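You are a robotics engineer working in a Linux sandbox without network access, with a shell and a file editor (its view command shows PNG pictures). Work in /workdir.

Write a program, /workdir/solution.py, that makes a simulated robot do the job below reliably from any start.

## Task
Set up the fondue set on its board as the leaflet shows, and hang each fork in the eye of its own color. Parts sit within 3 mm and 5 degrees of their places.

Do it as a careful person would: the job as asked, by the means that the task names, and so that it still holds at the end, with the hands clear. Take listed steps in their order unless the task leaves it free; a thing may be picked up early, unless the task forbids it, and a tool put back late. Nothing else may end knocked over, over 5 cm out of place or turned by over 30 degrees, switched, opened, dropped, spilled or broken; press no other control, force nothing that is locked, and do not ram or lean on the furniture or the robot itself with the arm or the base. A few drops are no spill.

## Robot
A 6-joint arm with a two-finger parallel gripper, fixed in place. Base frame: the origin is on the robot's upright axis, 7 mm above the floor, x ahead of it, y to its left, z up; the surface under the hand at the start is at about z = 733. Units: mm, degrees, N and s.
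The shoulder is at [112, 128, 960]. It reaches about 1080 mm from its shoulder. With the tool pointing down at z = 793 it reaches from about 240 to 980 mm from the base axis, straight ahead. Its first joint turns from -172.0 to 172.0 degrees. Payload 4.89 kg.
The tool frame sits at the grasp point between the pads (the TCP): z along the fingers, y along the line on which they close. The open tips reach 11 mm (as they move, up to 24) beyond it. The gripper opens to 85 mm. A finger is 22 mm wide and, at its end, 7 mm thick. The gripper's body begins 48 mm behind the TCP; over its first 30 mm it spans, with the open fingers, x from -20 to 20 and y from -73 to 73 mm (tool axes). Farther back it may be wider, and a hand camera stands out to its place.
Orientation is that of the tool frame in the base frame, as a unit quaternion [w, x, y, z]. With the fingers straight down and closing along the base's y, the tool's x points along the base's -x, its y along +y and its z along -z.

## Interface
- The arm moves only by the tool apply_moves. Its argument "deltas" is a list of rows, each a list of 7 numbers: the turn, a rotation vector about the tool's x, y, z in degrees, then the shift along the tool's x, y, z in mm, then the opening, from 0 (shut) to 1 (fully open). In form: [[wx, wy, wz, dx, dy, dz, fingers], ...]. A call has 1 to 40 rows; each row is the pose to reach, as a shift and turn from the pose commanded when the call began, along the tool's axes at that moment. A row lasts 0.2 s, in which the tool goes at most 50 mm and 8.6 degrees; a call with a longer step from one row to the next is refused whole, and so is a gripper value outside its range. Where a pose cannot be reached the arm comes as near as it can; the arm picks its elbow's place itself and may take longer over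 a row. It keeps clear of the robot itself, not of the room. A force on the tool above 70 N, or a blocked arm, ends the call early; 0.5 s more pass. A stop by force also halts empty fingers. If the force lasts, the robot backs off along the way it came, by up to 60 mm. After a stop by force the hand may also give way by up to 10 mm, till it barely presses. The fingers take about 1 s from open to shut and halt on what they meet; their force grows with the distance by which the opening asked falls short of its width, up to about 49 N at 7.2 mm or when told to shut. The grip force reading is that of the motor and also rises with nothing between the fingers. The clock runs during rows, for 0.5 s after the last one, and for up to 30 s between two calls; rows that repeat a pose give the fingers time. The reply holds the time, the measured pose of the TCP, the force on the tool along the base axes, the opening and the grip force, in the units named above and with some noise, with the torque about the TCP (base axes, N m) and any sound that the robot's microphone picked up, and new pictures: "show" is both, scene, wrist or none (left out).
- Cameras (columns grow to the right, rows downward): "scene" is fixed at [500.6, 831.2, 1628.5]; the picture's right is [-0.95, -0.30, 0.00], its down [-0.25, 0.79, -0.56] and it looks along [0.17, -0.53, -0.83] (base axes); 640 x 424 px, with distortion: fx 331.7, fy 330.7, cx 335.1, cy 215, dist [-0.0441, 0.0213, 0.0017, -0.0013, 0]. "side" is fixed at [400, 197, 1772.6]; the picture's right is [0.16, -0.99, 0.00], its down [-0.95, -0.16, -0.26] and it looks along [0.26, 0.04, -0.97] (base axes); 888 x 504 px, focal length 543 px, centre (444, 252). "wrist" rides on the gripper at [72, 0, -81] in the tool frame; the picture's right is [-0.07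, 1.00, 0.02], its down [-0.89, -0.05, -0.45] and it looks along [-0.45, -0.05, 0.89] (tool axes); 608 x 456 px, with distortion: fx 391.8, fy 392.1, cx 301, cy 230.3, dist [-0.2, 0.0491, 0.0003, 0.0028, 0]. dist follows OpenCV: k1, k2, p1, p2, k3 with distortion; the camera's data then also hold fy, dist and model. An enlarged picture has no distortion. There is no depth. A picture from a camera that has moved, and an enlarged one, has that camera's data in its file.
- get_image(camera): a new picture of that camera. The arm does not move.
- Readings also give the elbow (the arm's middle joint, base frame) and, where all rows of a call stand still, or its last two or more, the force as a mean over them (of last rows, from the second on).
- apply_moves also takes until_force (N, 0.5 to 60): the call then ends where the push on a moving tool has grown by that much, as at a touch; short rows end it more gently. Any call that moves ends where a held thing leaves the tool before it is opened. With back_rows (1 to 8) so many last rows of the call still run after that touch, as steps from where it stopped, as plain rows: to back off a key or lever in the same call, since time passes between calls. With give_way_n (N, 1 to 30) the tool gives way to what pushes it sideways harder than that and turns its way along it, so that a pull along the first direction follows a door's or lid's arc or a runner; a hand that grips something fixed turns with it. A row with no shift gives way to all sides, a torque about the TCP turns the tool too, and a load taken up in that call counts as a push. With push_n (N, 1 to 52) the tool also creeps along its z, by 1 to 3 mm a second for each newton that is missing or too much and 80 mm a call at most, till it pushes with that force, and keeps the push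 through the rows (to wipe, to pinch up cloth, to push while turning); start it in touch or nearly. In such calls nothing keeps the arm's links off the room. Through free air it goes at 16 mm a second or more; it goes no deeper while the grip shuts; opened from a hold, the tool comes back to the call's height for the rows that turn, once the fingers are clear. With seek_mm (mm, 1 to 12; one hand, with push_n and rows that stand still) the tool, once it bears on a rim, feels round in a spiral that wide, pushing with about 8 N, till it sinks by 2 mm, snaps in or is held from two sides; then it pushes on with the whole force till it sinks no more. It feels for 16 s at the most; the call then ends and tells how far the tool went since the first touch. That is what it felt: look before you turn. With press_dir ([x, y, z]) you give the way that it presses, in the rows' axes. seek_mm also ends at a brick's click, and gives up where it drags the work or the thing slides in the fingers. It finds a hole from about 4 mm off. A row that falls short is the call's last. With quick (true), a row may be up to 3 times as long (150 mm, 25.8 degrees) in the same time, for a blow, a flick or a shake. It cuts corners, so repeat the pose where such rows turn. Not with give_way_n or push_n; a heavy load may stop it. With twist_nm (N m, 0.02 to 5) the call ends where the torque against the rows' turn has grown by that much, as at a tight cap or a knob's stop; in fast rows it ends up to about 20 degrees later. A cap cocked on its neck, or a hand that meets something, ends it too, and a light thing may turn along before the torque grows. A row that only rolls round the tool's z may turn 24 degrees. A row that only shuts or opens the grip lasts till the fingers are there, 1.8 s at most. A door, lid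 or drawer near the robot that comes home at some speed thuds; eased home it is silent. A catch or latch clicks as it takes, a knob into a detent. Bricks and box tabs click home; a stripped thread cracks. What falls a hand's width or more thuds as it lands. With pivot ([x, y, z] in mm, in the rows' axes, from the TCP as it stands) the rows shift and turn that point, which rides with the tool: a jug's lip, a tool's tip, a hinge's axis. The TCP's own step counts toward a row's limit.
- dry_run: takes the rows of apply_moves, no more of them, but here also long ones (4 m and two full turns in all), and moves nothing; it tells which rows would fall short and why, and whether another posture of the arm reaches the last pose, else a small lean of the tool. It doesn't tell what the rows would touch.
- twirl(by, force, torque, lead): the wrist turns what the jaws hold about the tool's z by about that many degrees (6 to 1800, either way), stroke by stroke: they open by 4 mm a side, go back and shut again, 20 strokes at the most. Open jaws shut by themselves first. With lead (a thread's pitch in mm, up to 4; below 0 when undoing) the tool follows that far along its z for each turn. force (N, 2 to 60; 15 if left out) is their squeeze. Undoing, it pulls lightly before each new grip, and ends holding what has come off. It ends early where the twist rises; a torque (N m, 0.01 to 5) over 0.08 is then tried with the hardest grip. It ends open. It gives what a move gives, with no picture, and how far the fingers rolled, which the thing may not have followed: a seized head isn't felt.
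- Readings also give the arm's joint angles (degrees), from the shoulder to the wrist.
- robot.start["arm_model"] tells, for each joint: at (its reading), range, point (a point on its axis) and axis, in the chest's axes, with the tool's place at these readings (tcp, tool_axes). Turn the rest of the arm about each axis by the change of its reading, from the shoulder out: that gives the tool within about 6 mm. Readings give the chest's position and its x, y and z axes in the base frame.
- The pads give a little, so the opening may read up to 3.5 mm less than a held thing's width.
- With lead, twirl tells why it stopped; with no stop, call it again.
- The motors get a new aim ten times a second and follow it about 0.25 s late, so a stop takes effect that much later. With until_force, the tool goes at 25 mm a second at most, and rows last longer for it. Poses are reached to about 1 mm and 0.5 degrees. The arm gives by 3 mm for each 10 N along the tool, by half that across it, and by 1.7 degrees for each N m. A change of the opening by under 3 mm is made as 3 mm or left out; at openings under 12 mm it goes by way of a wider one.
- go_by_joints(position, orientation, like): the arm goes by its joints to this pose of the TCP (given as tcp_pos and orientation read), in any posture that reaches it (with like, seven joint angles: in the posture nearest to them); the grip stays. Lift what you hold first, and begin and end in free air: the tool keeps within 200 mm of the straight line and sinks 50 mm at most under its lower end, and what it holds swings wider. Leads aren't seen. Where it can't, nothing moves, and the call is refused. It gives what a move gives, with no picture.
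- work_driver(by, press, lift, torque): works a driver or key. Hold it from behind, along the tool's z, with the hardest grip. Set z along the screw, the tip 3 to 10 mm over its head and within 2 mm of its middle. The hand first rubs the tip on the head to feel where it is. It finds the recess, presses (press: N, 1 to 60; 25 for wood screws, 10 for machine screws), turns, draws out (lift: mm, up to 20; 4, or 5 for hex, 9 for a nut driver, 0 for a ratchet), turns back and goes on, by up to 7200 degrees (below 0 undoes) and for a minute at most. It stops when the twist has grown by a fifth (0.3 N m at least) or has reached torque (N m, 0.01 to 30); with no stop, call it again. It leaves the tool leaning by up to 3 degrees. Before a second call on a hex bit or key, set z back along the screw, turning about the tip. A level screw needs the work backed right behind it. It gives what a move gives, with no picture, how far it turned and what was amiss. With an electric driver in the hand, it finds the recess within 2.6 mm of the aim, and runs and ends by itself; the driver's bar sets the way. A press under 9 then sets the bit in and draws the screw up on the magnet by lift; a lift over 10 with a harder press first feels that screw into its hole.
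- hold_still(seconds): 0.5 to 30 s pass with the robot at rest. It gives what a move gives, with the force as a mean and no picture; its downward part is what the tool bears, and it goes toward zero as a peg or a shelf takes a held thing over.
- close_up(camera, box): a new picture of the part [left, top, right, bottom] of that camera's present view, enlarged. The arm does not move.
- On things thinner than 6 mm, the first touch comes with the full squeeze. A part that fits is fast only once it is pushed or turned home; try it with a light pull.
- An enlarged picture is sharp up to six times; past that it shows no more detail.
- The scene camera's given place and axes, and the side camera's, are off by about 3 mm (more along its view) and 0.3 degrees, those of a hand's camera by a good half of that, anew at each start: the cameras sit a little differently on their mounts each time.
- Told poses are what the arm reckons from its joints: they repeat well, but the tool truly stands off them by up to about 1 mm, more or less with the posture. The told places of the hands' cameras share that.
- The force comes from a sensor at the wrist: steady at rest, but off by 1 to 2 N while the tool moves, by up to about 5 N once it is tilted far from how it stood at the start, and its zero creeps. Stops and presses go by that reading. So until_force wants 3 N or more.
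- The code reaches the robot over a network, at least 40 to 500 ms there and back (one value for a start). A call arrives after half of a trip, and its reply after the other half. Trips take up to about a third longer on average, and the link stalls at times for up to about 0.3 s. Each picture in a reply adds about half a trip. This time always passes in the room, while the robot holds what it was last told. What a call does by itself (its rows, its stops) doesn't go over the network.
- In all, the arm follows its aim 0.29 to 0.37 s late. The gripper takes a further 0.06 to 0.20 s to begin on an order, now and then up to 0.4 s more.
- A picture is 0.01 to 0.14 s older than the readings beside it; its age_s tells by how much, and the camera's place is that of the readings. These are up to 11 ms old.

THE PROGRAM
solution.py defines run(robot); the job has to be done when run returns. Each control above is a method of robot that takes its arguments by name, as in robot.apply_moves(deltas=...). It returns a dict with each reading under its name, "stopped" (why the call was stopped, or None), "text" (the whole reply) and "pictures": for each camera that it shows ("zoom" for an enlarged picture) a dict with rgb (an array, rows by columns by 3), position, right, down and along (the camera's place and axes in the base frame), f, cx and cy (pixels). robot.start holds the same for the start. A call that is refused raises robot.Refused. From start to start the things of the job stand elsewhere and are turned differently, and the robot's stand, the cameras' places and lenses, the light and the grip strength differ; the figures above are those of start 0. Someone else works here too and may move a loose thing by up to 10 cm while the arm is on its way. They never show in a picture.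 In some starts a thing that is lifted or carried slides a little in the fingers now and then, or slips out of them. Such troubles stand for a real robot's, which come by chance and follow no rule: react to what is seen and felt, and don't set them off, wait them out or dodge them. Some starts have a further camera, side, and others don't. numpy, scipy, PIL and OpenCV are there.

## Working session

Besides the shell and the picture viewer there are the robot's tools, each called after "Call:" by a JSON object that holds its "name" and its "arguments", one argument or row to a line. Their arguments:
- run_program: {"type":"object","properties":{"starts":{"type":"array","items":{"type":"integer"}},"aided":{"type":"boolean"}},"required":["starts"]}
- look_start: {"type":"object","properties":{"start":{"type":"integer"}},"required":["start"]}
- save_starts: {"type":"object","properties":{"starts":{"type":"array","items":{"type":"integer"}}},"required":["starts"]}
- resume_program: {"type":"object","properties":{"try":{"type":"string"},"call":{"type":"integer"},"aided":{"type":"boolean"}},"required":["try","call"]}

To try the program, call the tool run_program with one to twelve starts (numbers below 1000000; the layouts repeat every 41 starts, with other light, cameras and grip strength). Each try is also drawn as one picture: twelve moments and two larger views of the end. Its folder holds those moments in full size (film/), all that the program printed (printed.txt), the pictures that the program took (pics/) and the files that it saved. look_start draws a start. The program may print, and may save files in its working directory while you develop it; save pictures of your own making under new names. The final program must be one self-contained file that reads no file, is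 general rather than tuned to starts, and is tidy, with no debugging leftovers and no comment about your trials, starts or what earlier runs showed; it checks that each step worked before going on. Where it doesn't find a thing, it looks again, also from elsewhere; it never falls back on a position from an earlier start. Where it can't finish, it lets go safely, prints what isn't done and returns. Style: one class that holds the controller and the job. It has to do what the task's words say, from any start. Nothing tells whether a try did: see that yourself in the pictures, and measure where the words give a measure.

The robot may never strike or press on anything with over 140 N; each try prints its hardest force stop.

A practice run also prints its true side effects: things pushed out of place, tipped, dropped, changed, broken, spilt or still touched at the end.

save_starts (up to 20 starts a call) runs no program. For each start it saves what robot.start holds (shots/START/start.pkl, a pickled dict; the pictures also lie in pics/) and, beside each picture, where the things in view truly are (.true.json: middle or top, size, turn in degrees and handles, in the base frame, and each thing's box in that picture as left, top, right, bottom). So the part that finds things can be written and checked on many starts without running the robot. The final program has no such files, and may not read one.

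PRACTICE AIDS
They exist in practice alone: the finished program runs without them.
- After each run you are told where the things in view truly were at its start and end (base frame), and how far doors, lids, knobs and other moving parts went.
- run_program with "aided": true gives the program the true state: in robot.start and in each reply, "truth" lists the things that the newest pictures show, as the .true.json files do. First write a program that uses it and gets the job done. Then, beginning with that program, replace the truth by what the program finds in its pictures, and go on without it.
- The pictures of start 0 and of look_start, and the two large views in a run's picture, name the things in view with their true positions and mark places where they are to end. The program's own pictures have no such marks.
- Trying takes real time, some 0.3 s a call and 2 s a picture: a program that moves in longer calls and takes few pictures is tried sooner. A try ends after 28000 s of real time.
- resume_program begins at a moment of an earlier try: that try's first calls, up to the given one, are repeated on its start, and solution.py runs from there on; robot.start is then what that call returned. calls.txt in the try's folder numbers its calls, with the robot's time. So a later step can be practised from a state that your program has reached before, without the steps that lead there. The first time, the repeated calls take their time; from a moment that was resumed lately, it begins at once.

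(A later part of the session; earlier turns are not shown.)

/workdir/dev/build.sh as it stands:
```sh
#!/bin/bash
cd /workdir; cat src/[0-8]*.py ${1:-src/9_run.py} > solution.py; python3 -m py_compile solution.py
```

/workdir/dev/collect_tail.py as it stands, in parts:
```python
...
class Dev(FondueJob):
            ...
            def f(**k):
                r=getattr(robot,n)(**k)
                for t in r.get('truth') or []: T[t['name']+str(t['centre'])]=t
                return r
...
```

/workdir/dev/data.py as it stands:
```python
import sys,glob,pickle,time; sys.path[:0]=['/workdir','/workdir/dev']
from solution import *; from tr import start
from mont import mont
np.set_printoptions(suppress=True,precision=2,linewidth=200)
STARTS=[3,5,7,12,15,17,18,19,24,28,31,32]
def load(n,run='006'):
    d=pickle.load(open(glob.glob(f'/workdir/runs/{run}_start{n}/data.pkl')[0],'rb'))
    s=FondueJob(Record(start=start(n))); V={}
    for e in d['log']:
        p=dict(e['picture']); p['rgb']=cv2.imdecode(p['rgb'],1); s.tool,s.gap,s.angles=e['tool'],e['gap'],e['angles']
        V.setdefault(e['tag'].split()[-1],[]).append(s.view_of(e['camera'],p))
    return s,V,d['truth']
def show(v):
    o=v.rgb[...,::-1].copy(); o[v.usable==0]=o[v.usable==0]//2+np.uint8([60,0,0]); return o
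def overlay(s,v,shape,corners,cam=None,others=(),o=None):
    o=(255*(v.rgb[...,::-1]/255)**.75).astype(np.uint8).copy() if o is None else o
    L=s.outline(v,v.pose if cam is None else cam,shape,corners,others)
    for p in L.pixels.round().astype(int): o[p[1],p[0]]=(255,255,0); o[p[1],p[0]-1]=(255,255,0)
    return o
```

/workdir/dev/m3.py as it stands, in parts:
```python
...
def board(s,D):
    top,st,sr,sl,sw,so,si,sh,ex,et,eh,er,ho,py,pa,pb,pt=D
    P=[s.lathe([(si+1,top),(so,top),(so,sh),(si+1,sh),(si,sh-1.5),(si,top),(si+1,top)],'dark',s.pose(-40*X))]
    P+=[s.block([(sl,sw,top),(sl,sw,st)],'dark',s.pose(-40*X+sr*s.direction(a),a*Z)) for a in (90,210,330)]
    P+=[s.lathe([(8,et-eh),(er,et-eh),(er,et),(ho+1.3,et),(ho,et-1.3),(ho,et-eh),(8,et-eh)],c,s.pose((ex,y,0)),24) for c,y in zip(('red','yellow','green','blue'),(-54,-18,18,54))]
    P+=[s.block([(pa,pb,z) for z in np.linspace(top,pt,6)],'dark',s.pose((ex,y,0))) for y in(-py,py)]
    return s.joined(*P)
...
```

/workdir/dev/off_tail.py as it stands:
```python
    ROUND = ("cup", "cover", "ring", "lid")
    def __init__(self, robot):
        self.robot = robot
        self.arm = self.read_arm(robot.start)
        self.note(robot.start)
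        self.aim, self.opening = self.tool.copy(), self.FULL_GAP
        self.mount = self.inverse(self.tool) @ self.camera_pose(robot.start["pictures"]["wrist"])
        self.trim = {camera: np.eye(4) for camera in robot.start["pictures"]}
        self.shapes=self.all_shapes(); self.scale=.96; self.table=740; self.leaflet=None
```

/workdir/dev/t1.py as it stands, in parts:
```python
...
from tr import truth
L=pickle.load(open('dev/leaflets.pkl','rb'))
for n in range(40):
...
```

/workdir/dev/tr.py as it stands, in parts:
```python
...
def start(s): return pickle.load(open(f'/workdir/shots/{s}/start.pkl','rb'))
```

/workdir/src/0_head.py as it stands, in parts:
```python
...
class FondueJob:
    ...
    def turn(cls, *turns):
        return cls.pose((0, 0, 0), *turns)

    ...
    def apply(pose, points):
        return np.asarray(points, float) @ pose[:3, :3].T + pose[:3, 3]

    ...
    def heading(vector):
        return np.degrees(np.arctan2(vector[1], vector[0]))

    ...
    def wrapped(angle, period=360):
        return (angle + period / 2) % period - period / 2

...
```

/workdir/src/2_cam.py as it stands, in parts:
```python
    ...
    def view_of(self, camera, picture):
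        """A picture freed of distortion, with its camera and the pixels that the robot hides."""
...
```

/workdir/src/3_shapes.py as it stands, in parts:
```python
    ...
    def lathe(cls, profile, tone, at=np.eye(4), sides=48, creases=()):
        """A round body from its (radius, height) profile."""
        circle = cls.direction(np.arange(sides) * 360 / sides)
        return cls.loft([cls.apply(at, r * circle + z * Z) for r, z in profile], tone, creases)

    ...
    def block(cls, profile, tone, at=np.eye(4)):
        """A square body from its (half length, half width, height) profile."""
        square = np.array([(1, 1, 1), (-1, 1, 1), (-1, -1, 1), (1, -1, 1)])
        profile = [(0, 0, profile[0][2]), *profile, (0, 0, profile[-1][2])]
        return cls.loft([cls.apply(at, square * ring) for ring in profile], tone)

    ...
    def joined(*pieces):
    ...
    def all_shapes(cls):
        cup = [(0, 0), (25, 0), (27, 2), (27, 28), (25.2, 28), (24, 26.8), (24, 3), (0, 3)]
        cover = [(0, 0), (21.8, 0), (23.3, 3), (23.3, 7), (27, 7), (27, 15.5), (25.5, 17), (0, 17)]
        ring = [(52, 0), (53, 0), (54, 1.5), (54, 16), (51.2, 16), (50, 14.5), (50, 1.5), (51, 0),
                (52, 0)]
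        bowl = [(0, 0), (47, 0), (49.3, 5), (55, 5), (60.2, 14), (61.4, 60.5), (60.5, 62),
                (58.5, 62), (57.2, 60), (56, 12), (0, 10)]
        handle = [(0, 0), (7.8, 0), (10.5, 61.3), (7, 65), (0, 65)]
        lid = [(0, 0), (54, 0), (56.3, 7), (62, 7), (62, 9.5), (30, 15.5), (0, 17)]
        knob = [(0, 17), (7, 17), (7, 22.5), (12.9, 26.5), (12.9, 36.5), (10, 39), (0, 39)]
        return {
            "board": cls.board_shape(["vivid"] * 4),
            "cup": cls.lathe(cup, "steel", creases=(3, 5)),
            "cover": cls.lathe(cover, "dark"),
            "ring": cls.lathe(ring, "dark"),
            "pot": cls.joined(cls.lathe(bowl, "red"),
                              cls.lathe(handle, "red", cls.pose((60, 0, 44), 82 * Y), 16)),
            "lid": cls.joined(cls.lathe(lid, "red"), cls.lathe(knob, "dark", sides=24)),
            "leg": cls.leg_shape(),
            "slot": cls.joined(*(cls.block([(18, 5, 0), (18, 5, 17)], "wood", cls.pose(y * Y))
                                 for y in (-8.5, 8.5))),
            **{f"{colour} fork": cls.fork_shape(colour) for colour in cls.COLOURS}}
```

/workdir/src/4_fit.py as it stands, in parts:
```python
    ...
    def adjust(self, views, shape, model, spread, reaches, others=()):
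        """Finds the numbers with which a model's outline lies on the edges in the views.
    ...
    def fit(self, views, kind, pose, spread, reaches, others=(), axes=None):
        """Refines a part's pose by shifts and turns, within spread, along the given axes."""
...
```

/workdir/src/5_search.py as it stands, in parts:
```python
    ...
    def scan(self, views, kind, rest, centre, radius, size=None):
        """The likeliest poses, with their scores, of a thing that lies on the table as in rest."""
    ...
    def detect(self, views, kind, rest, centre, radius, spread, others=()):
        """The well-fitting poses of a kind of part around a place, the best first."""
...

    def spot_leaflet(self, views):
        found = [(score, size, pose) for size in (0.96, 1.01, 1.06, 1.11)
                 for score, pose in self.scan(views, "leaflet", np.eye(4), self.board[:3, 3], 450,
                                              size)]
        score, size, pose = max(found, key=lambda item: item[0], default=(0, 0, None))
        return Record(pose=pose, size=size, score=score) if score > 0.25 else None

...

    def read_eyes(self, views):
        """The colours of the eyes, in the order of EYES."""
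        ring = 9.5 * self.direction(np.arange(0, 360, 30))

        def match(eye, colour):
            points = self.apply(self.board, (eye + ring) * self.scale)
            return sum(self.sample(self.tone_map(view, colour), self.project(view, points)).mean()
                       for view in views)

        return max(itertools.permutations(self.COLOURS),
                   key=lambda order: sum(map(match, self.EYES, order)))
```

```bash
cd /workdir; python3 - <<'E'
p='/workdir/src/5_search.py'; t=open(p).read()
a=t.index('    def spot_leaflet'); b=t.index('    def read_eyes')
t=t[:a]+'''    def fit_sized(self, views, kind, pose, size, spread, reaches, trim=0.0):
        """Fits a thing's place, heading and size; with trim, also how the camera is mounted."""
        shape = self.shapes[kind]

        def unpack(values):
            return (pose @ self.pose(values[:3], values[3] * Z), size + values[4],
                    self.pose(values[5:8], values[8:]))

        def model(values):
            place, scale, change = unpack(values)
            return self.apply(place, shape.corners * scale), [view.pose @ change for view in views]

        spread = np.r_[spread, trim * np.array([1.5, 1.5, 2, 0.15, 0.15, 0.15])]
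        result = self.adjust(views, shape, model, spread, reaches)
        result.pose, result.size, result.trim = unpack(result.values)
        return result

    def spot_leaflet(self, views):
        found = [(score, size, pose) for size in (0.96, 1.01, 1.06, 1.11)
                 for score, pose in self.scan(views, "leaflet", np.eye(4), self.board[:3, 3], 450,
                                              size)[:1] if score > 0.25]
        fits = [(score, self.fit_sized(views, "leaflet", pose, size, (15, 15, 0, 5, 0.06),
                                       (10, 6, 4, 2))) for score, size, pose in found]
        return max(fits, key=lambda item: item[0] * item[1].support, default=(0, None))[1]

    def spot_board(self, view, centre, radius):
        fits = [self.fit_sized([view], "board", pose, self.scale, (8, 8, 2, 4, 0.02),
                               (10, 6, 4, 2, 1.5))
                for _, pose in self.scan([view], "board", np.eye(4), centre, radius)[:3]]
        return max((fit for fit in fits if fit.support > 0.6), key=lambda fit: fit.support,
                   default=None)

'''+t[b:]; open(p,'w').write(t)
p='/workdir/src/3_shapes.py'; t=open(p).read()
t=t.replace('''            "cup": cls.lathe(cup''','''            "leaflet": cls.joined(
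                cls.block([(46, 33, 0), (46, 33, 0.1)], "vivid or wood", sheet @ cls.pose((103, 48, 0))),
                cls.lathe([(0, 0), (18, 0), (18, 0.1), (0, 0.1)], "red",
                          sheet @ cls.pose((-106, 72, 0)), 16)),
            "cup": cls.lathe(cup''').replace('"vivid or wood"','"dark"').replace('''        return {
            "board": cls''','''        sheet = cls.turn(60 * X)
        return {
            "board": cls''')
open(p,'w').write(t)
E
dev/build.sh dev/off_tail.py; cat > dev/t2.py <<'E'
from data import *
L=pickle.load(open('dev/leaflets.pkl','rb'))
def centre(s,kind,P):
    c={'cup':(0,0,14),'cover':(0,0,8.7),'ring':(0,0,8),'pot':(32,0,31.5),'lid':(0,0,19.5),'leg':(0,0,40)}.get(kind,(0,0,-18)); return s.apply(P,np.array(c)*s.scale)
res={}
for n in STARTS:
    s,V,T=load(n); b=[t for t in T if 'board' in t['name']][0]; t0=time.time()
    r=s.spot_board(V['board'][0],b['centre'],60); r=s.fit_sized(V['board'][:3],'board',r.pose,r.size,(8,8,8,2,.03),(10,6,4,2,1,.7),1)
    s.board,s.scale,s.table=r.pose,r.size,r.pose[2,3]
    for vs in V.values():
        for v in vs:
            if v.camera=='wrist': v.pose=v.pose@r.trim
    sc=s.view_of('scene',start(n)['pictures']['scene']); l=s.spot_leaflet(V['survey']+[sc])
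    print(n,round(r.support,2),''.join(c[0] for c in s.read_eyes(V['board'][:3])),round(l.support,2),(l.pose[:2,3]-L[n][:2]).round(),round(s.wrapped(s.heading(l.pose[:,0])-L[n][2])),round(l.size*400-L[n][4]),end=' ')
    for kind in ['cup','cover','ring','pot','lid','leg']+[c+' fork' for c in s.COLOURS]:
        tt=[t for t in T if t['name'].replace('fondue ','').endswith(kind)]; fork='fork' in kind
        rest=s.pose(20.5*s.scale*Z,90*X) if fork else s.pose(5*s.scale*Z*(kind=='leg'))
        for tag,c,rad in(('survey',b['centre'],650),(kind.split()[-1],tt[0]['centre'],130)):
            F=s.detect(V[tag],kind,rest,c,rad,(5,5,1 if fork else 0,0,0,0 if kind in s.ROUND else 8))
            d=np.array([[np.linalg.norm(centre(s,kind,f.pose)[:2]-t['centre'][:2]) for t in tt] for f in F]).reshape(-1,len(tt))
            for j in range(len(tt)):
                ok=[i for i in range(len(F)) if d[i,j]<5]; bad=max([F[i].score for i in range(len(F)) if d[i].min()>12],default=0)
                if not ok or bad>F[ok[0]].score: print('MISS',kind,tag,ok and round(F[ok[0]].score,2),round(bad,2),end='; ')
                else: res.setdefault((kind,tag=='survey'),[]).append([F[ok[0]].score,F[ok[0]].support,d[ok[0],j],bad])
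    print(round(time.time()-t0),'s')
for k,v in res.items(): v=np.array(v); print(k,'score',v[:,0].min().round(2),'sup',v[:,1].min().round(2),'err',v[:,2].max().round(1),'bad',v[:,3].max().round(2))
E
python3 dev/t2.py
```

```text
3 0.9 bgyr 0.69 [-6. -3.] 0 -4 MISS leg survey [] 0.28; MISS leg survey [] 0.28; MISS leg survey [] 0.28; MISS leg leg [] 0.36; MISS leg leg 0.35 0.36; MISS blue fork survey [] 0; MISS green fork survey [] 0; MISS yellow fork survey [] 0; MISS red fork survey [] 0; 6 s
5 0.9 bgyr 0.58 [ 1. -3.] 0 0 MISS cup survey [] 0; MISS leg survey [] 0.28; MISS leg leg [] 0; MISS blue fork survey [] 0; MISS green fork survey [] 0; MISS yellow fork survey [] 0; MISS red fork survey [] 0; 8 s
7 0.91 bgyr 0.76 [6. 1.] 0 -4 MISS leg survey [] 0.24; MISS leg survey [] 0.24; MISS blue fork survey [] 0; MISS green fork survey [] 0; MISS yellow fork survey [] 0; MISS red fork survey [] 0; 7 s
12 0.89 bgyr 0.71 [1. 1.] 0 -8 MISS leg survey [] 0.52; MISS leg survey 0.38 0.52; MISS blue fork survey [] 0; MISS green fork survey [] 0; MISS yellow fork survey [] 0; MISS red fork survey [] 0; 6 s
15 0.88 bgyr 0.64 [-2.  1.] 0 1 MISS cup survey [] 0.34; MISS leg survey [] 0.35; MISS leg leg [] 0; MISS leg leg [] 0; MISS blue fork survey [] 0; MISS green fork survey [] 0; MISS yellow fork survey [] 0; MISS red fork survey [] 0; MISS red fork fork [] 0; 7 s
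17 0.88 bgyr 0.77 [-7.  2.] 0 -3 MISS leg survey [] 0.32; MISS leg survey [] 0.32; MISS blue fork survey [] 0; MISS green fork survey [] 0; MISS yellow fork survey [] 0; MISS red fork survey [] 0; 7 s
18 0.93 bgyr 0.57 [-1.  2.] 0 6 MISS pot survey [] 0; MISS leg survey [] 0.3; MISS leg survey [] 0.3; MISS leg leg [] 0; 7 s
19 0.93 bgyr 0.69 [ 0. -2.] 0 3 7 s
24 0.91 bgyr 0.56 [1. 1.] -1 0 MISS cup survey [] 0.37; MISS leg survey [] 0.31; MISS leg survey [] 0.31; MISS leg survey [] 0.31; 7 s
28 0.91 bgyr 0.56 [ 1. -7.] 0 -5 MISS cup survey [] 0; 6 s
31 0.89 bgyr 0.78 [ 2. -3.] 0 -1 MISS cup survey [] 0; MISS pot survey [] 0; MISS leg survey [] 0.24; MISS leg survey [] 0.24; 7 s
32 0.91 bgyr 0.59 [-1. -3.] 0 7 MISS cup survey [] 0; MISS leg survey [] 0.43; MISS leg survey [] 0.43; MISS blue fork survey [] 0; MISS green fork survey [] 0; MISS yellow fork survey [] 0; MISS red fork survey [] 0.32; 7 s
('cup', True) score 0.27 sup 0.46 err 3.7 bad 0.24
('cup', False) score 0.24 sup 0.8 err 1.8 bad 0.0
('cover', True) score 0.41 sup 0.7 err 3.1 bad 0.32
('cover', False) score 0.87 sup 0.87 err 1.6 bad 0.0
('ring', True) score 0.51 sup 0.61 err 2.5 bad 0.0
('ring', False) score 0.77 sup 0.77 err 1.7 bad 0.0
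('pot', True) score 0.47 sup 0.48 err 4.4 bad 0.0
('pot', False) score 0.24 sup 0.56 err 2.5 bad 0.0
('lid', True) score 0.59 sup 0.59 err 2.5 bad 0.0
('lid', False) score 0.58 sup 0.72 err 1.7 bad 0.0
('leg', False) score 0.28 sup 0.67 err 2.1 bad 0.36
('blue fork', False) score 0.74 sup 0.74 err 1.8 bad 0.22
('green fork', False) score 0.44 sup 0.71 err 1.9 bad 0.28
('yellow fork', False) score 0.37 sup 0.71 err 1.7 bad 0.18
('red fork', False) score 0.58 sup 0.82 err 1.9 bad 0.21
('leg', True) score 0.37 sup 0.57 err 4.0 bad 0.52
('blue fork', True) score 0.66 sup 0.66 err 3.6 bad 0.0
('green fork', True) score 0.58 sup 0.62 err 3.5 bad 0.0
('yellow fork', True) score 0.62 sup 0.74 err 2.7 bad 0.0
('red fork', True) score 0.58 sup 0.59 err 3.4 bad 0.0
```

```bash
cd /workdir && ls . src dev && cat dev/build.sh && wc -l src/*.py && cat src/0_head.py src/1_arm.py
```

```text
.:
__pycache__
dev
pics
runs
shots
solution.py
src
start0
v

dev:
base.py
build.sh
collect_tail.py
data.py
leaf.py
leaflets.pkl
m2.py
m3.py
m4.py
m5.py
m6.py
meas.py
mont.py
off_tail.py
summ.py
t1.py
t2.py
t_prof.py
tr.py

src:
0_head.py
1_arm.py
2_cam.py
3_shapes.py
4_fit.py
5_search.py
#!/bin/bash
cd /workdir; cat src/[0-8]*.py ${1:-src/9_run.py} > solution.py; python3 -m py_compile solution.py
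   78 src/0_head.py
  119 src/1_arm.py
  128 src/2_cam.py
  114 src/3_shapes.py
  179 src/4_fit.py
  168 src/5_search.py
  786 total
"""Sets up the fondue set on its board and hangs each fork in the eye of its colour.

Poses are 4 x 4 matrices in the base frame (mm). The shapes of the parts are given at their
nominal size; the size of the set at hand is measured on the board.
"""
import itertools
from types import SimpleNamespace as Record

import cv2
import numpy as np
from scipy import ndimage
from scipy.spatial.transform import Rotation

X, Y, Z = np.eye(3)


class FondueJob:
    """The arm's controller, the search for the parts in pictures, and the job itself."""

    FULL_GAP = 85.0

    # ------------------------------------------------------------------ poses

    @staticmethod
    def pose(position=(0, 0, 0), *turns):
        """The pose at a position, turned by rotation vectors (degrees) about its own axes."""
        result = np.eye(4)
        result[:3, 3] = position
        for turn in turns:
            result[:3, :3] = result[:3, :3] @ cv2.Rodrigues(np.radians(turn, dtype=float))[0]
        return result

    @classmethod
    def turn(cls, *turns):
        return cls.pose((0, 0, 0), *turns)

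    @staticmethod
    def shifted(pose, shift):
        result = pose.copy()
        result[:3, 3] += shift
        return result

    @staticmethod
    def inverse(pose):
        return np.linalg.inv(pose)

    @staticmethod
    def apply(pose, points):
        return np.asarray(points, float) @ pose[:3, :3].T + pose[:3, 3]

    @classmethod
    def step(cls, start, end):
        """The turn (degrees) and the shift from one pose to another, in the first one's axes."""
        change = cls.inverse(start) @ end
        return Rotation.from_matrix(change[:3, :3]).as_rotvec(degrees=True), change[:3, 3]

    @classmethod
    def between(cls, start, end, share):
        turn, shift = cls.step(start, end)
        return start @ cls.pose(shift * share, turn * share)

    @staticmethod
    def heading(vector):
        return np.degrees(np.arctan2(vector[1], vector[0]))

    @staticmethod
    def direction(degrees):
        angle = np.radians(degrees)
        return np.stack([np.cos(angle), np.sin(angle), np.zeros_like(angle)], -1)

    @staticmethod
    def wrapped(angle, period=360):
        return (angle + period / 2) % period - period / 2

    @staticmethod
    def angle(a, b):
        return np.degrees(np.arccos(np.clip(np.dot(a, b), -1, 1)))

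    # ------------------------------------------------------------------ arm

    def read_arm(self, start):
        """Takes the lengths of the links and the joints' ranges from the arm's model."""
        model = start["arm_model"]
        point, across = np.array(model["point"]), np.array(model["axis"][1])
        tcp, along = np.array(model["tcp"]), np.array(model["axis"][6])
        hand = (tcp - point[5]) @ along
        wrist = tcp - hand * along
        links = [point[3] - point[1], point[4] - point[3], wrist - point[4]]
        upper, fore, offset = (np.linalg.norm(np.cross(link, across)) for link in links)
        return Record(base=point[0] + start["chest position"], upper=upper, fore=fore,
                      offset=offset, hand=hand, aside=(wrist - point[0]) @ across,
                      limits=np.delete(np.array(model["range"]), 2, 0))

    def joints(self, pose, bend=12):
        """The joint angles for a pose of the tool, elbow up, or None if it is out of reach."""
        arm, along = self.arm, pose[:3, 2]
        wrist = pose[:3, 3] - arm.hand * along - arm.base
        radius = np.hypot(*wrist[:2])
        if radius < 2 * arm.aside:
            return None
        swing = self.heading(wrist) - np.degrees(np.arcsin(arm.aside / radius))
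        ahead, across = self.direction(swing), self.direction(swing + 90)
        pitch = np.arctan2(along @ ahead, -along[2])
        axis = -np.cos(pitch) * ahead - np.sin(pitch) * Z
        out, up = wrist @ ahead - arm.offset * np.cos(pitch), wrist[2] + arm.offset * axis[2]
        cosine = (out ** 2 + up ** 2 - arm.upper ** 2 - arm.fore ** 2) / (2 * arm.upper * arm.fore)
        if not -0.9 < cosine < np.cos(np.radians(bend)):
            return None
        elbow = np.arccos(cosine)
        lean = np.arctan2(out, up) - np.arctan2(arm.fore * np.sin(elbow),
                                                arm.upper + arm.fore * cosine)
        roll = np.arctan2(-axis @ pose[:3, 1], axis @ pose[:3, 0])
        angles = np.array([swing, *np.degrees([lean, elbow, lean + elbow + pitch]),
                           self.angle(across, along), np.degrees(roll)])
        inside = np.all(angles > arm.limits[:, 0] + 1) and np.all(angles < arm.limits[:, 1] - 1)
        return angles if inside and 18 < angles[4] < 162 else None

    def skeleton(self, angles):
        """The tool's pose at these joint angles, and the arm's corners from shoulder to wrist."""
        arm = self.arm
        swing, lean, elbow, pitch, yaw, roll = angles
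        frame = self.pose(arm.base, swing * Z, lean * Y)
        corners = list(self.apply(frame, [arm.aside * Y, arm.aside * Y + arm.upper * Z]))
        for link in (self.pose(arm.upper * Z, elbow * Y), self.pose(arm.fore * Z, -pitch * Y),
                     self.pose(arm.aside * Y), self.pose(arm.offset * X, (90 - yaw) * X)):
            frame = frame @ link
            corners.append(frame[:3, 3])
        return frame @ self.pose(-arm.hand * Z, 180 * Y, roll * Z), np.array(corners)

    def bearing(self, point):
        """The direction in which a point lies from the arm's upright axis."""
        return self.heading(point - self.arm.base)

    def hand_pose(self, position, heading, tilt=0):
        """Fingers down and swung by tilt towards the heading, with the camera trailing."""
        return self.pose(position, heading * Z, (180 - tilt) * Y)

    def drawn_in(self, pose):
        """The pose, moved towards the arm's middle range as far as it takes to reach it."""
        outward = self.direction(self.bearing(pose[:3, 3] - self.arm.hand * pose[:3, 2]))
        far = np.hypot(*(pose[:3, 3] - self.arm.base)[:2]) > 600
        for distance in range(0, 200, 5):
            nearer = self.shifted(pose, outward * (-distance if far else distance))
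            if self.joints(nearer, bend=8) is not None:
                return nearer
        return None

    def note(self, reply):
        """Keeps the readings of a reply."""
        w, x, y, z = reply["orientation"]
        self.tool = self.pose(reply["tcp_pos"])
        self.tool[:3, :3] = Rotation.from_quat([x, y, z, w]).as_matrix()
        self.angles = np.delete(np.array(reply["joint angles"], float), 2)
        self.force = np.array(reply.get("mean force", reply["contact_force"]), float)
        self.gap = reply["finger_gap"]

    def follow(self, poses, **options):
        """Leads the tool through the poses; returns why it was stopped, or None."""
        for first in range(0, len(poses), 40):
            batch = poses[first:first + 40]
            rows = [np.r_[(*self.step(self.aim, pose), self.opening / self.FULL_GAP)].tolist()
                    for pose in batch]
            reply = self.robot.apply_moves(deltas=rows, **options)
            self.note(reply)
            turn, shift = self.step(batch[-1], self.tool)
            astray = np.linalg.norm(shift) > 8 or np.linalg.norm(turn) > 3
            if reply["stopped"] or astray:
                self.aim = self.tool.copy()
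                return reply["stopped"] or "the arm fell short"
            free = np.linalg.norm(self.force) < 6
            self.aim = self.between(batch[-1], self.tool, 0.3 if free else 0)
        return None

    def line(self, goal, pace=30.0, **options):
        """Moves straight to a pose, by at most pace mm a row."""
        turn, shift = self.step(self.aim, goal)
        count = int(max(np.linalg.norm(shift) / pace, np.linalg.norm(turn) / 7)) + 1
        return self.follow([self.between(self.aim, goal, (i + 1) / count) for i in range(count)],
                           **options)

    def settle(self, goal, within=0.35):
        """Moves to a pose close by and corrects what the arm's friction leaves over."""
        for _ in range(4):
            self.line(goal, pace=8)
            if np.linalg.norm((self.tool - goal)[:2, 3]) < within:
                break

    def set_fingers(self, gap):
        rows = 3 + int(abs(self.gap - gap) / 17)
        self.opening = float(np.clip(gap, 0, self.FULL_GAP))
        self.follow([self.aim] * rows)

    @staticmethod
    def tip_reach(gap):
        """How far the finger tips stand out beyond the TCP at an opening."""
        return np.sqrt(57.2 ** 2 - (gap / 2 - 5) ** 2) - 32.5
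```

```bash
cd /workdir && cat src/2_cam.py src/3_shapes.py
```

```text
    # ------------------------------------------------------------------ cameras

    @staticmethod
    def camera_pose(picture):
        result = np.eye(4)
        axes = np.array([picture[key] for key in ("right", "down", "along")], float)
        result[:3, :3] = Rotation.from_matrix(axes.T).as_matrix()
        result[:3, 3] = picture["position"]
        return result

    @staticmethod
    def lens(picture):
        return np.array([[picture["f"], 0, picture["cx"]],
                         [0, picture.get("fy", picture["f"]), picture["cy"]], [0, 0, 1.0]])

    def view_of(self, camera, picture):
        """A picture freed of distortion, with its camera and the pixels that the robot hides."""
        rgb, lens = np.ascontiguousarray(picture["rgb"], np.uint8), self.lens(picture)
        usable = np.ones(rgb.shape[:2], np.uint8)
        if picture.get("dist") is not None:
            maps = cv2.initUndistortRectifyMap(lens, np.array(picture["dist"], float), None, lens,
                                               rgb.shape[1::-1], cv2.CV_32FC1)
            rgb = cv2.remap(rgb, *maps, cv2.INTER_CUBIC)
            usable = cv2.remap(usable, *maps, cv2.INTER_NEAREST)
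        told = self.camera_pose(picture)
        tool = told @ self.inverse(self.mount) if camera == "wrist" else self.tool
        view = Record(camera=camera, rgb=rgb, lens=lens, told=told, tool=tool, usable=usable,
                      pose=told @ self.trim[camera], maps={})
        self.mask_robot(view)
        return view

    def picture(self, camera="wrist"):
        return self.view_of(camera, self.robot.get_image(camera=camera)["pictures"][camera])

    def close_up(self, points, margin, camera="wrist"):
        """An enlarged view that holds the points and a margin (mm) around them."""
        picture = self.robot.start["pictures"][camera]
        place = self.tool @ self.mount if camera == "wrist" else self.camera_pose(picture)
        local = self.apply(self.inverse(place @ self.trim[camera]), np.reshape(points, (-1, 3)))
        depth = np.maximum(local[:, 2:], 20)
        rays = np.c_[np.clip(local[:, :2] / depth, -1.1, 1.1), np.ones(len(local))]
        pixels = cv2.projectPoints(rays, np.zeros(3), np.zeros(3), self.lens(picture),
                                   np.array(picture.get("dist", np.zeros(5)), float))[0][:, 0]
        size = np.array(picture["rgb"].shape[1::-1], float)
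        border = margin * picture["f"] / depth
        low = np.clip((pixels - border).min(0), 0, size)
        high = np.clip((pixels + border).max(0), 0, size)
        half = size / 2 * np.clip(np.max((high - low) / size), 1 / 6, 1)
        if half[0] > 0.43 * size[0]:
            return self.picture(camera)
        middle = np.clip((low + high) / 2, half, size - half)
        reply = self.robot.close_up(camera=camera, box=np.r_[middle - half, middle + half].tolist())
        return self.view_of(camera, reply["pictures"]["zoom"])

    @staticmethod
    def project(view, points, pose=None):
        pose = view.pose if pose is None else pose
        local = (np.asarray(points, float) - pose[:3, 3]) @ pose[:3, :3]
        flat = local[..., :2] / np.maximum(local[..., 2:], 5)
        return flat * view.lens[[0, 1], [0, 1]] + view.lens[:2, 2]

    @staticmethod
    def on_level(view, pixels, height):
        """Where the rays through these pixels meet a level plane."""
        flat = (np.asarray(pixels, float) - view.lens[:2, 2]) / view.lens[[0, 1], [0, 1]]
        rays = flat @ view.pose[:3, :2].T + view.pose[:3, 2]
        return view.pose[:3, 3] + rays * (height - view.pose[2, 3]) / np.minimum(rays[..., 2:], -.05)

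    @staticmethod
    def pixel_size(view, point):
        return abs((point - view.pose[:3, 3]) @ view.pose[:3, 2]) / view.lens[0, 0]

    @staticmethod
    def sample(image, pixels):
        """The image's values at the pixels, and zero outside it."""
        flat = np.asarray(pixels, np.float32).reshape(-1, 2)
        grid = np.pad(flat, ((0, 512 - len(flat) % 512), (0, 0))).reshape(-1, 512, 2)
        values = cv2.remap(image, grid, None, cv2.INTER_LINEAR).reshape(-1, *image.shape[2:])
        return values[:len(flat)].reshape(np.shape(pixels)[:-1] + image.shape[2:])

    @staticmethod
    def box_corners(*spans):
        return np.array(list(itertools.product(*spans)), float)

    def finger_blocks(self, gap):
        """Convex blocks round the pads, fingers, links and palm, as corners in the tool's frame."""
        tip, inner = self.tip_reach(gap), gap / 2
        knuckle = self.box_corners((-19, 19), (inner, inner + 32), (tip - 56, tip - 42))
        blocks = [self.box_corners((-11, 11), (inner, inner + 7.5), (tip - 38, tip)),
                  self.box_corners((-8, 8), (inner + 7, inner + 15), (tip - 38, tip - 6.5)),
                  self.box_corners((-19, 19), (inner, inner + 15), (tip - 56, tip - 37)),
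                  np.r_[knuckle, self.box_corners((-19, 19), (6, 68), (-70,))]]
        palm = self.box_corners((-19, 19), (-30, 30), (-70, -48))
        return [block * (1, side, 1) for block in blocks for side in (1, -1)] + [palm]

    def mask_robot(self, view):
        blocks = [self.apply(view.tool, block) for block in self.finger_blocks(self.gap)]
        hidden = np.zeros_like(view.usable)
        for block in blocks:
            hull = cv2.convexHull(self.project(view, block).round().astype(np.int32))
            cv2.fillConvexPoly(hidden, hull, 1)
            cv2.polylines(hidden, [hull], True, 1,
                          int(min(3 / self.pixel_size(view, view.tool[:3, 3]), 80)) + 2)
        if view.camera != "wrist":
            chain = np.r_[self.skeleton(self.angles)[1],
                          self.apply(view.tool, [-105 * Z, self.mount[:3, 3] - 15 * Z])]
            for a, b, radius in zip(chain, chain[1:], (75, 75, 60, 62, 62, 48, 30)):
                for point in np.linspace(a, b, 12):
                    if (point - view.pose[:3, 3]) @ view.pose[:3, 2] > 100:
                        cv2.circle(hidden, self.project(view, point).astype(int).tolist(),
                                   int(radius / self.pixel_size(view, point)), 1, -1)
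        view.usable[hidden > 0] = 0

    def viewpoint(self, target, swing=0, height=270, slant=14):
        """A pose, so high over the table, from which the hand's camera sees the target."""
        heading = self.bearing(target) + swing
        for tilt in range(0, 50, 5):
            pose = self.hand_pose((0, 0, self.table + height), heading, tilt)
            eye = self.apply(pose, self.mount[:3, 3])
            back = (eye[2] - target[2]) * np.tan(np.radians(tilt + slant))
            pose[:2, 3] = (target - back * self.direction(heading) - eye)[:2]
            if self.joints(pose, bend=25) is not None:
                return pose
        if abs(swing) > 10:
            return self.viewpoint(target, swing * 0.7, height, slant)
        spot = self.arm.base + 600 * self.direction(heading)
        return self.hand_pose((*spot[:2], self.table + height), heading)

    # ------------------------------------------------------------------ shapes

    HUES = {"red": (358, 24, 0.22), "yellow": (46, 17, 0.42), "green": (125, 55, 0.27),
            "blue": (222, 40, 0.2), "wood": (24, 22, 0.3)}    # hue, its spread, least saturation
    TONES = (None, "dark", "steel", "vivid", *HUES)

    @classmethod
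    def loft(cls, rings, tone, creases=()):
        """A surface of quads through rings of corners; creases are rings that show as lines."""
        count, around = np.shape(rings)[:2]
        index = np.arange(count * around).reshape(count, around)
        onward = np.roll(index, -1, 1)
        faces = np.stack([index[:-1], onward[:-1], onward[1:], index[1:]], -1).reshape(-1, 4)
        level = np.stack([index[1:-1], onward[1:-1], index[1:-1], index[:-2]], -1).reshape(-1, 4)
        upright = np.stack([onward[:-1], onward[1:], index[:-1], onward[:-1]], -1).reshape(-1, 4)
        return Record(corners=np.reshape(rings, (-1, 3)), faces=faces, edges=np.r_[level, upright],
                      tones=np.full(len(faces), cls.TONES.index(tone)),
                      creases=np.r_[np.isin(level[:, 0] // around, creases),
                                    np.zeros(len(upright), bool)])

    @classmethod
    def lathe(cls, profile, tone, at=np.eye(4), sides=48, creases=()):
        """A round body from its (radius, height) profile."""
        circle = cls.direction(np.arange(sides) * 360 / sides)
        return cls.loft([cls.apply(at, r * circle + z * Z) for r, z in profile], tone, creases)

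    @classmethod
    def block(cls, profile, tone, at=np.eye(4)):
        """A square body from its (half length, half width, height) profile."""
        square = np.array([(1, 1, 1), (-1, 1, 1), (-1, -1, 1), (1, -1, 1)])
        profile = [(0, 0, profile[0][2]), *profile, (0, 0, profile[-1][2])]
        return cls.loft([cls.apply(at, square * ring) for ring in profile], tone)

    @staticmethod
    def joined(*pieces):
        corners = np.cumsum([0] + [len(piece.corners) for piece in pieces])
        faces = np.cumsum([0] + [len(piece.faces) for piece in pieces])
        return Record(
            corners=np.concatenate([piece.corners for piece in pieces]),
            faces=np.concatenate([piece.faces + c for piece, c in zip(pieces, corners)]),
            edges=np.concatenate([piece.edges + (c, c, f, f)
                                  for piece, c, f in zip(pieces, corners, faces)]),
            tones=np.concatenate([piece.tones for piece in pieces]),
            creases=np.concatenate([piece.creases for piece in pieces]))

    COLOURS = ("blue", "green", "yellow", "red")
    SEAT = np.array([-40.0, 0, 0])          # the burner's axis, on the board
    SOCKETS = (90, 210, 330)                # directions of the legs' sockets from that axis
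    EYES = [np.array([98.0, y, 116]) for y in (54, 18, -18, -54)]

    @classmethod
    def socket(cls, angle, height):
        return cls.pose(cls.SEAT + 52 * cls.direction(angle) + height * Z, angle * Z)

    @classmethod
    def board_shape(cls, eye_colours):
        seat = [(29, 16), (32, 16), (32, 22.3), (28.8, 22.3), (27.75, 20.8), (27.75, 16), (29, 16)]
        eye = [(8, -10), (13, -10), (13, 0), (6.5, 0), (5.2, -1.3), (5.2, -10), (8, -10)]
        return cls.joined(
            cls.lathe(seat, "dark", cls.pose(cls.SEAT)),
            *(cls.block([(15.35, 6.38, z) for z in (16, 26, 36)], "dark", cls.socket(angle, 0))
              for angle in cls.SOCKETS),
            *(cls.lathe(eye, colour, cls.pose(place), 24)
              for colour, place in zip(eye_colours, cls.EYES)),
            *(cls.block([(7.8, 3.8, z) for z in range(16, 117, 20)], "dark", cls.pose((98, y, 0)))
              for y in (-73, 73)))

    @classmethod
    def fork_shape(cls, colour):
        """A fork with its handle up; the origin is at the handle's shoulder."""
        shaft = [(0, -71), (1.45, -71), (1.45, -15), (4, -7), (4, 0), (0, 0)]
        tine = [(0, -93), (0.5, -93), (0.8, -76), (0, -76)]
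        return cls.joined(
            cls.block([(6.5, 6.5, 0), (6.5, 6.5, 27), (6.5, 6.5, 54), (4.5, 4.5, 57)], colour),
            cls.lathe(shaft, "steel", sides=12),
            *(cls.lathe(tine, "steel", cls.pose(x * X), 6) for x in (-2.6, 2.6)))

    @classmethod
    def leg_shape(cls):
        horn = [[(12, 2.9, z), (x, 2.9, z), (x, -2.9, z), (12, -2.9, z)]
                for x, z in ((2.8, 71.5), (2.8, 75), (6.2, 80))] + [[(9, 0, 80)] * 4]
        plate = [(11, 2, 0)] + [(12, 2.9, z) for z in np.linspace(1.5, 71.5, 8)]
        return cls.joined(cls.block(plate, "dark"), cls.loft(horn, "dark"),
                          cls.loft(np.multiply(horn, (-1, -1, 1)), "dark"))

    @classmethod
    def all_shapes(cls):
        cup = [(0, 0), (25, 0), (27, 2), (27, 28), (25.2, 28), (24, 26.8), (24, 3), (0, 3)]
        cover = [(0, 0), (21.8, 0), (23.3, 3), (23.3, 7), (27, 7), (27, 15.5), (25.5, 17), (0, 17)]
        ring = [(52, 0), (53, 0), (54, 1.5), (54, 16), (51.2, 16), (50, 14.5), (50, 1.5), (51, 0),
                (52, 0)]
        bowl = [(0, 0), (47, 0), (49.3, 5), (55, 5), (60.2, 14), (61.4, 60.5), (60.5, 62),
                (58.5, 62), (57.2, 60), (56, 12), (0, 10)]
        handle = [(0, 0), (7.8, 0), (10.5, 61.3), (7, 65), (0, 65)]
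        lid = [(0, 0), (54, 0), (56.3, 7), (62, 7), (62, 9.5), (30, 15.5), (0, 17)]
        knob = [(0, 17), (7, 17), (7, 22.5), (12.9, 26.5), (12.9, 36.5), (10, 39), (0, 39)]
        sheet = cls.turn(60 * X)
        return {
            "board": cls.board_shape(["vivid"] * 4),
            "leaflet": cls.joined(
                cls.block([(46, 33, 0), (46, 33, 0.1)], "dark", sheet @ cls.pose((103, 48, 0))),
                cls.lathe([(0, 0), (18, 0), (18, 0.1), (0, 0.1)], "red",
                          sheet @ cls.pose((-106, 72, 0)), 16)),
            "cup": cls.lathe(cup, "steel", creases=(3, 5)),
            "cover": cls.lathe(cover, "dark"),
            "ring": cls.lathe(ring, "dark"),
            "pot": cls.joined(cls.lathe(bowl, "red"),
                              cls.lathe(handle, "red", cls.pose((60, 0, 44), 82 * Y), 16)),
            "lid": cls.joined(cls.lathe(lid, "red"), cls.lathe(knob, "dark", sides=24)),
            "leg": cls.leg_shape(),
            "slot": cls.joined(*(cls.block([(18, 5, 0), (18, 5, 17)], "wood", cls.pose(y * Y))
                                 for y in (-8.5, 8.5))),
            **{f"{colour} fork": cls.fork_shape(colour) for colour in cls.COLOURS}}
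```

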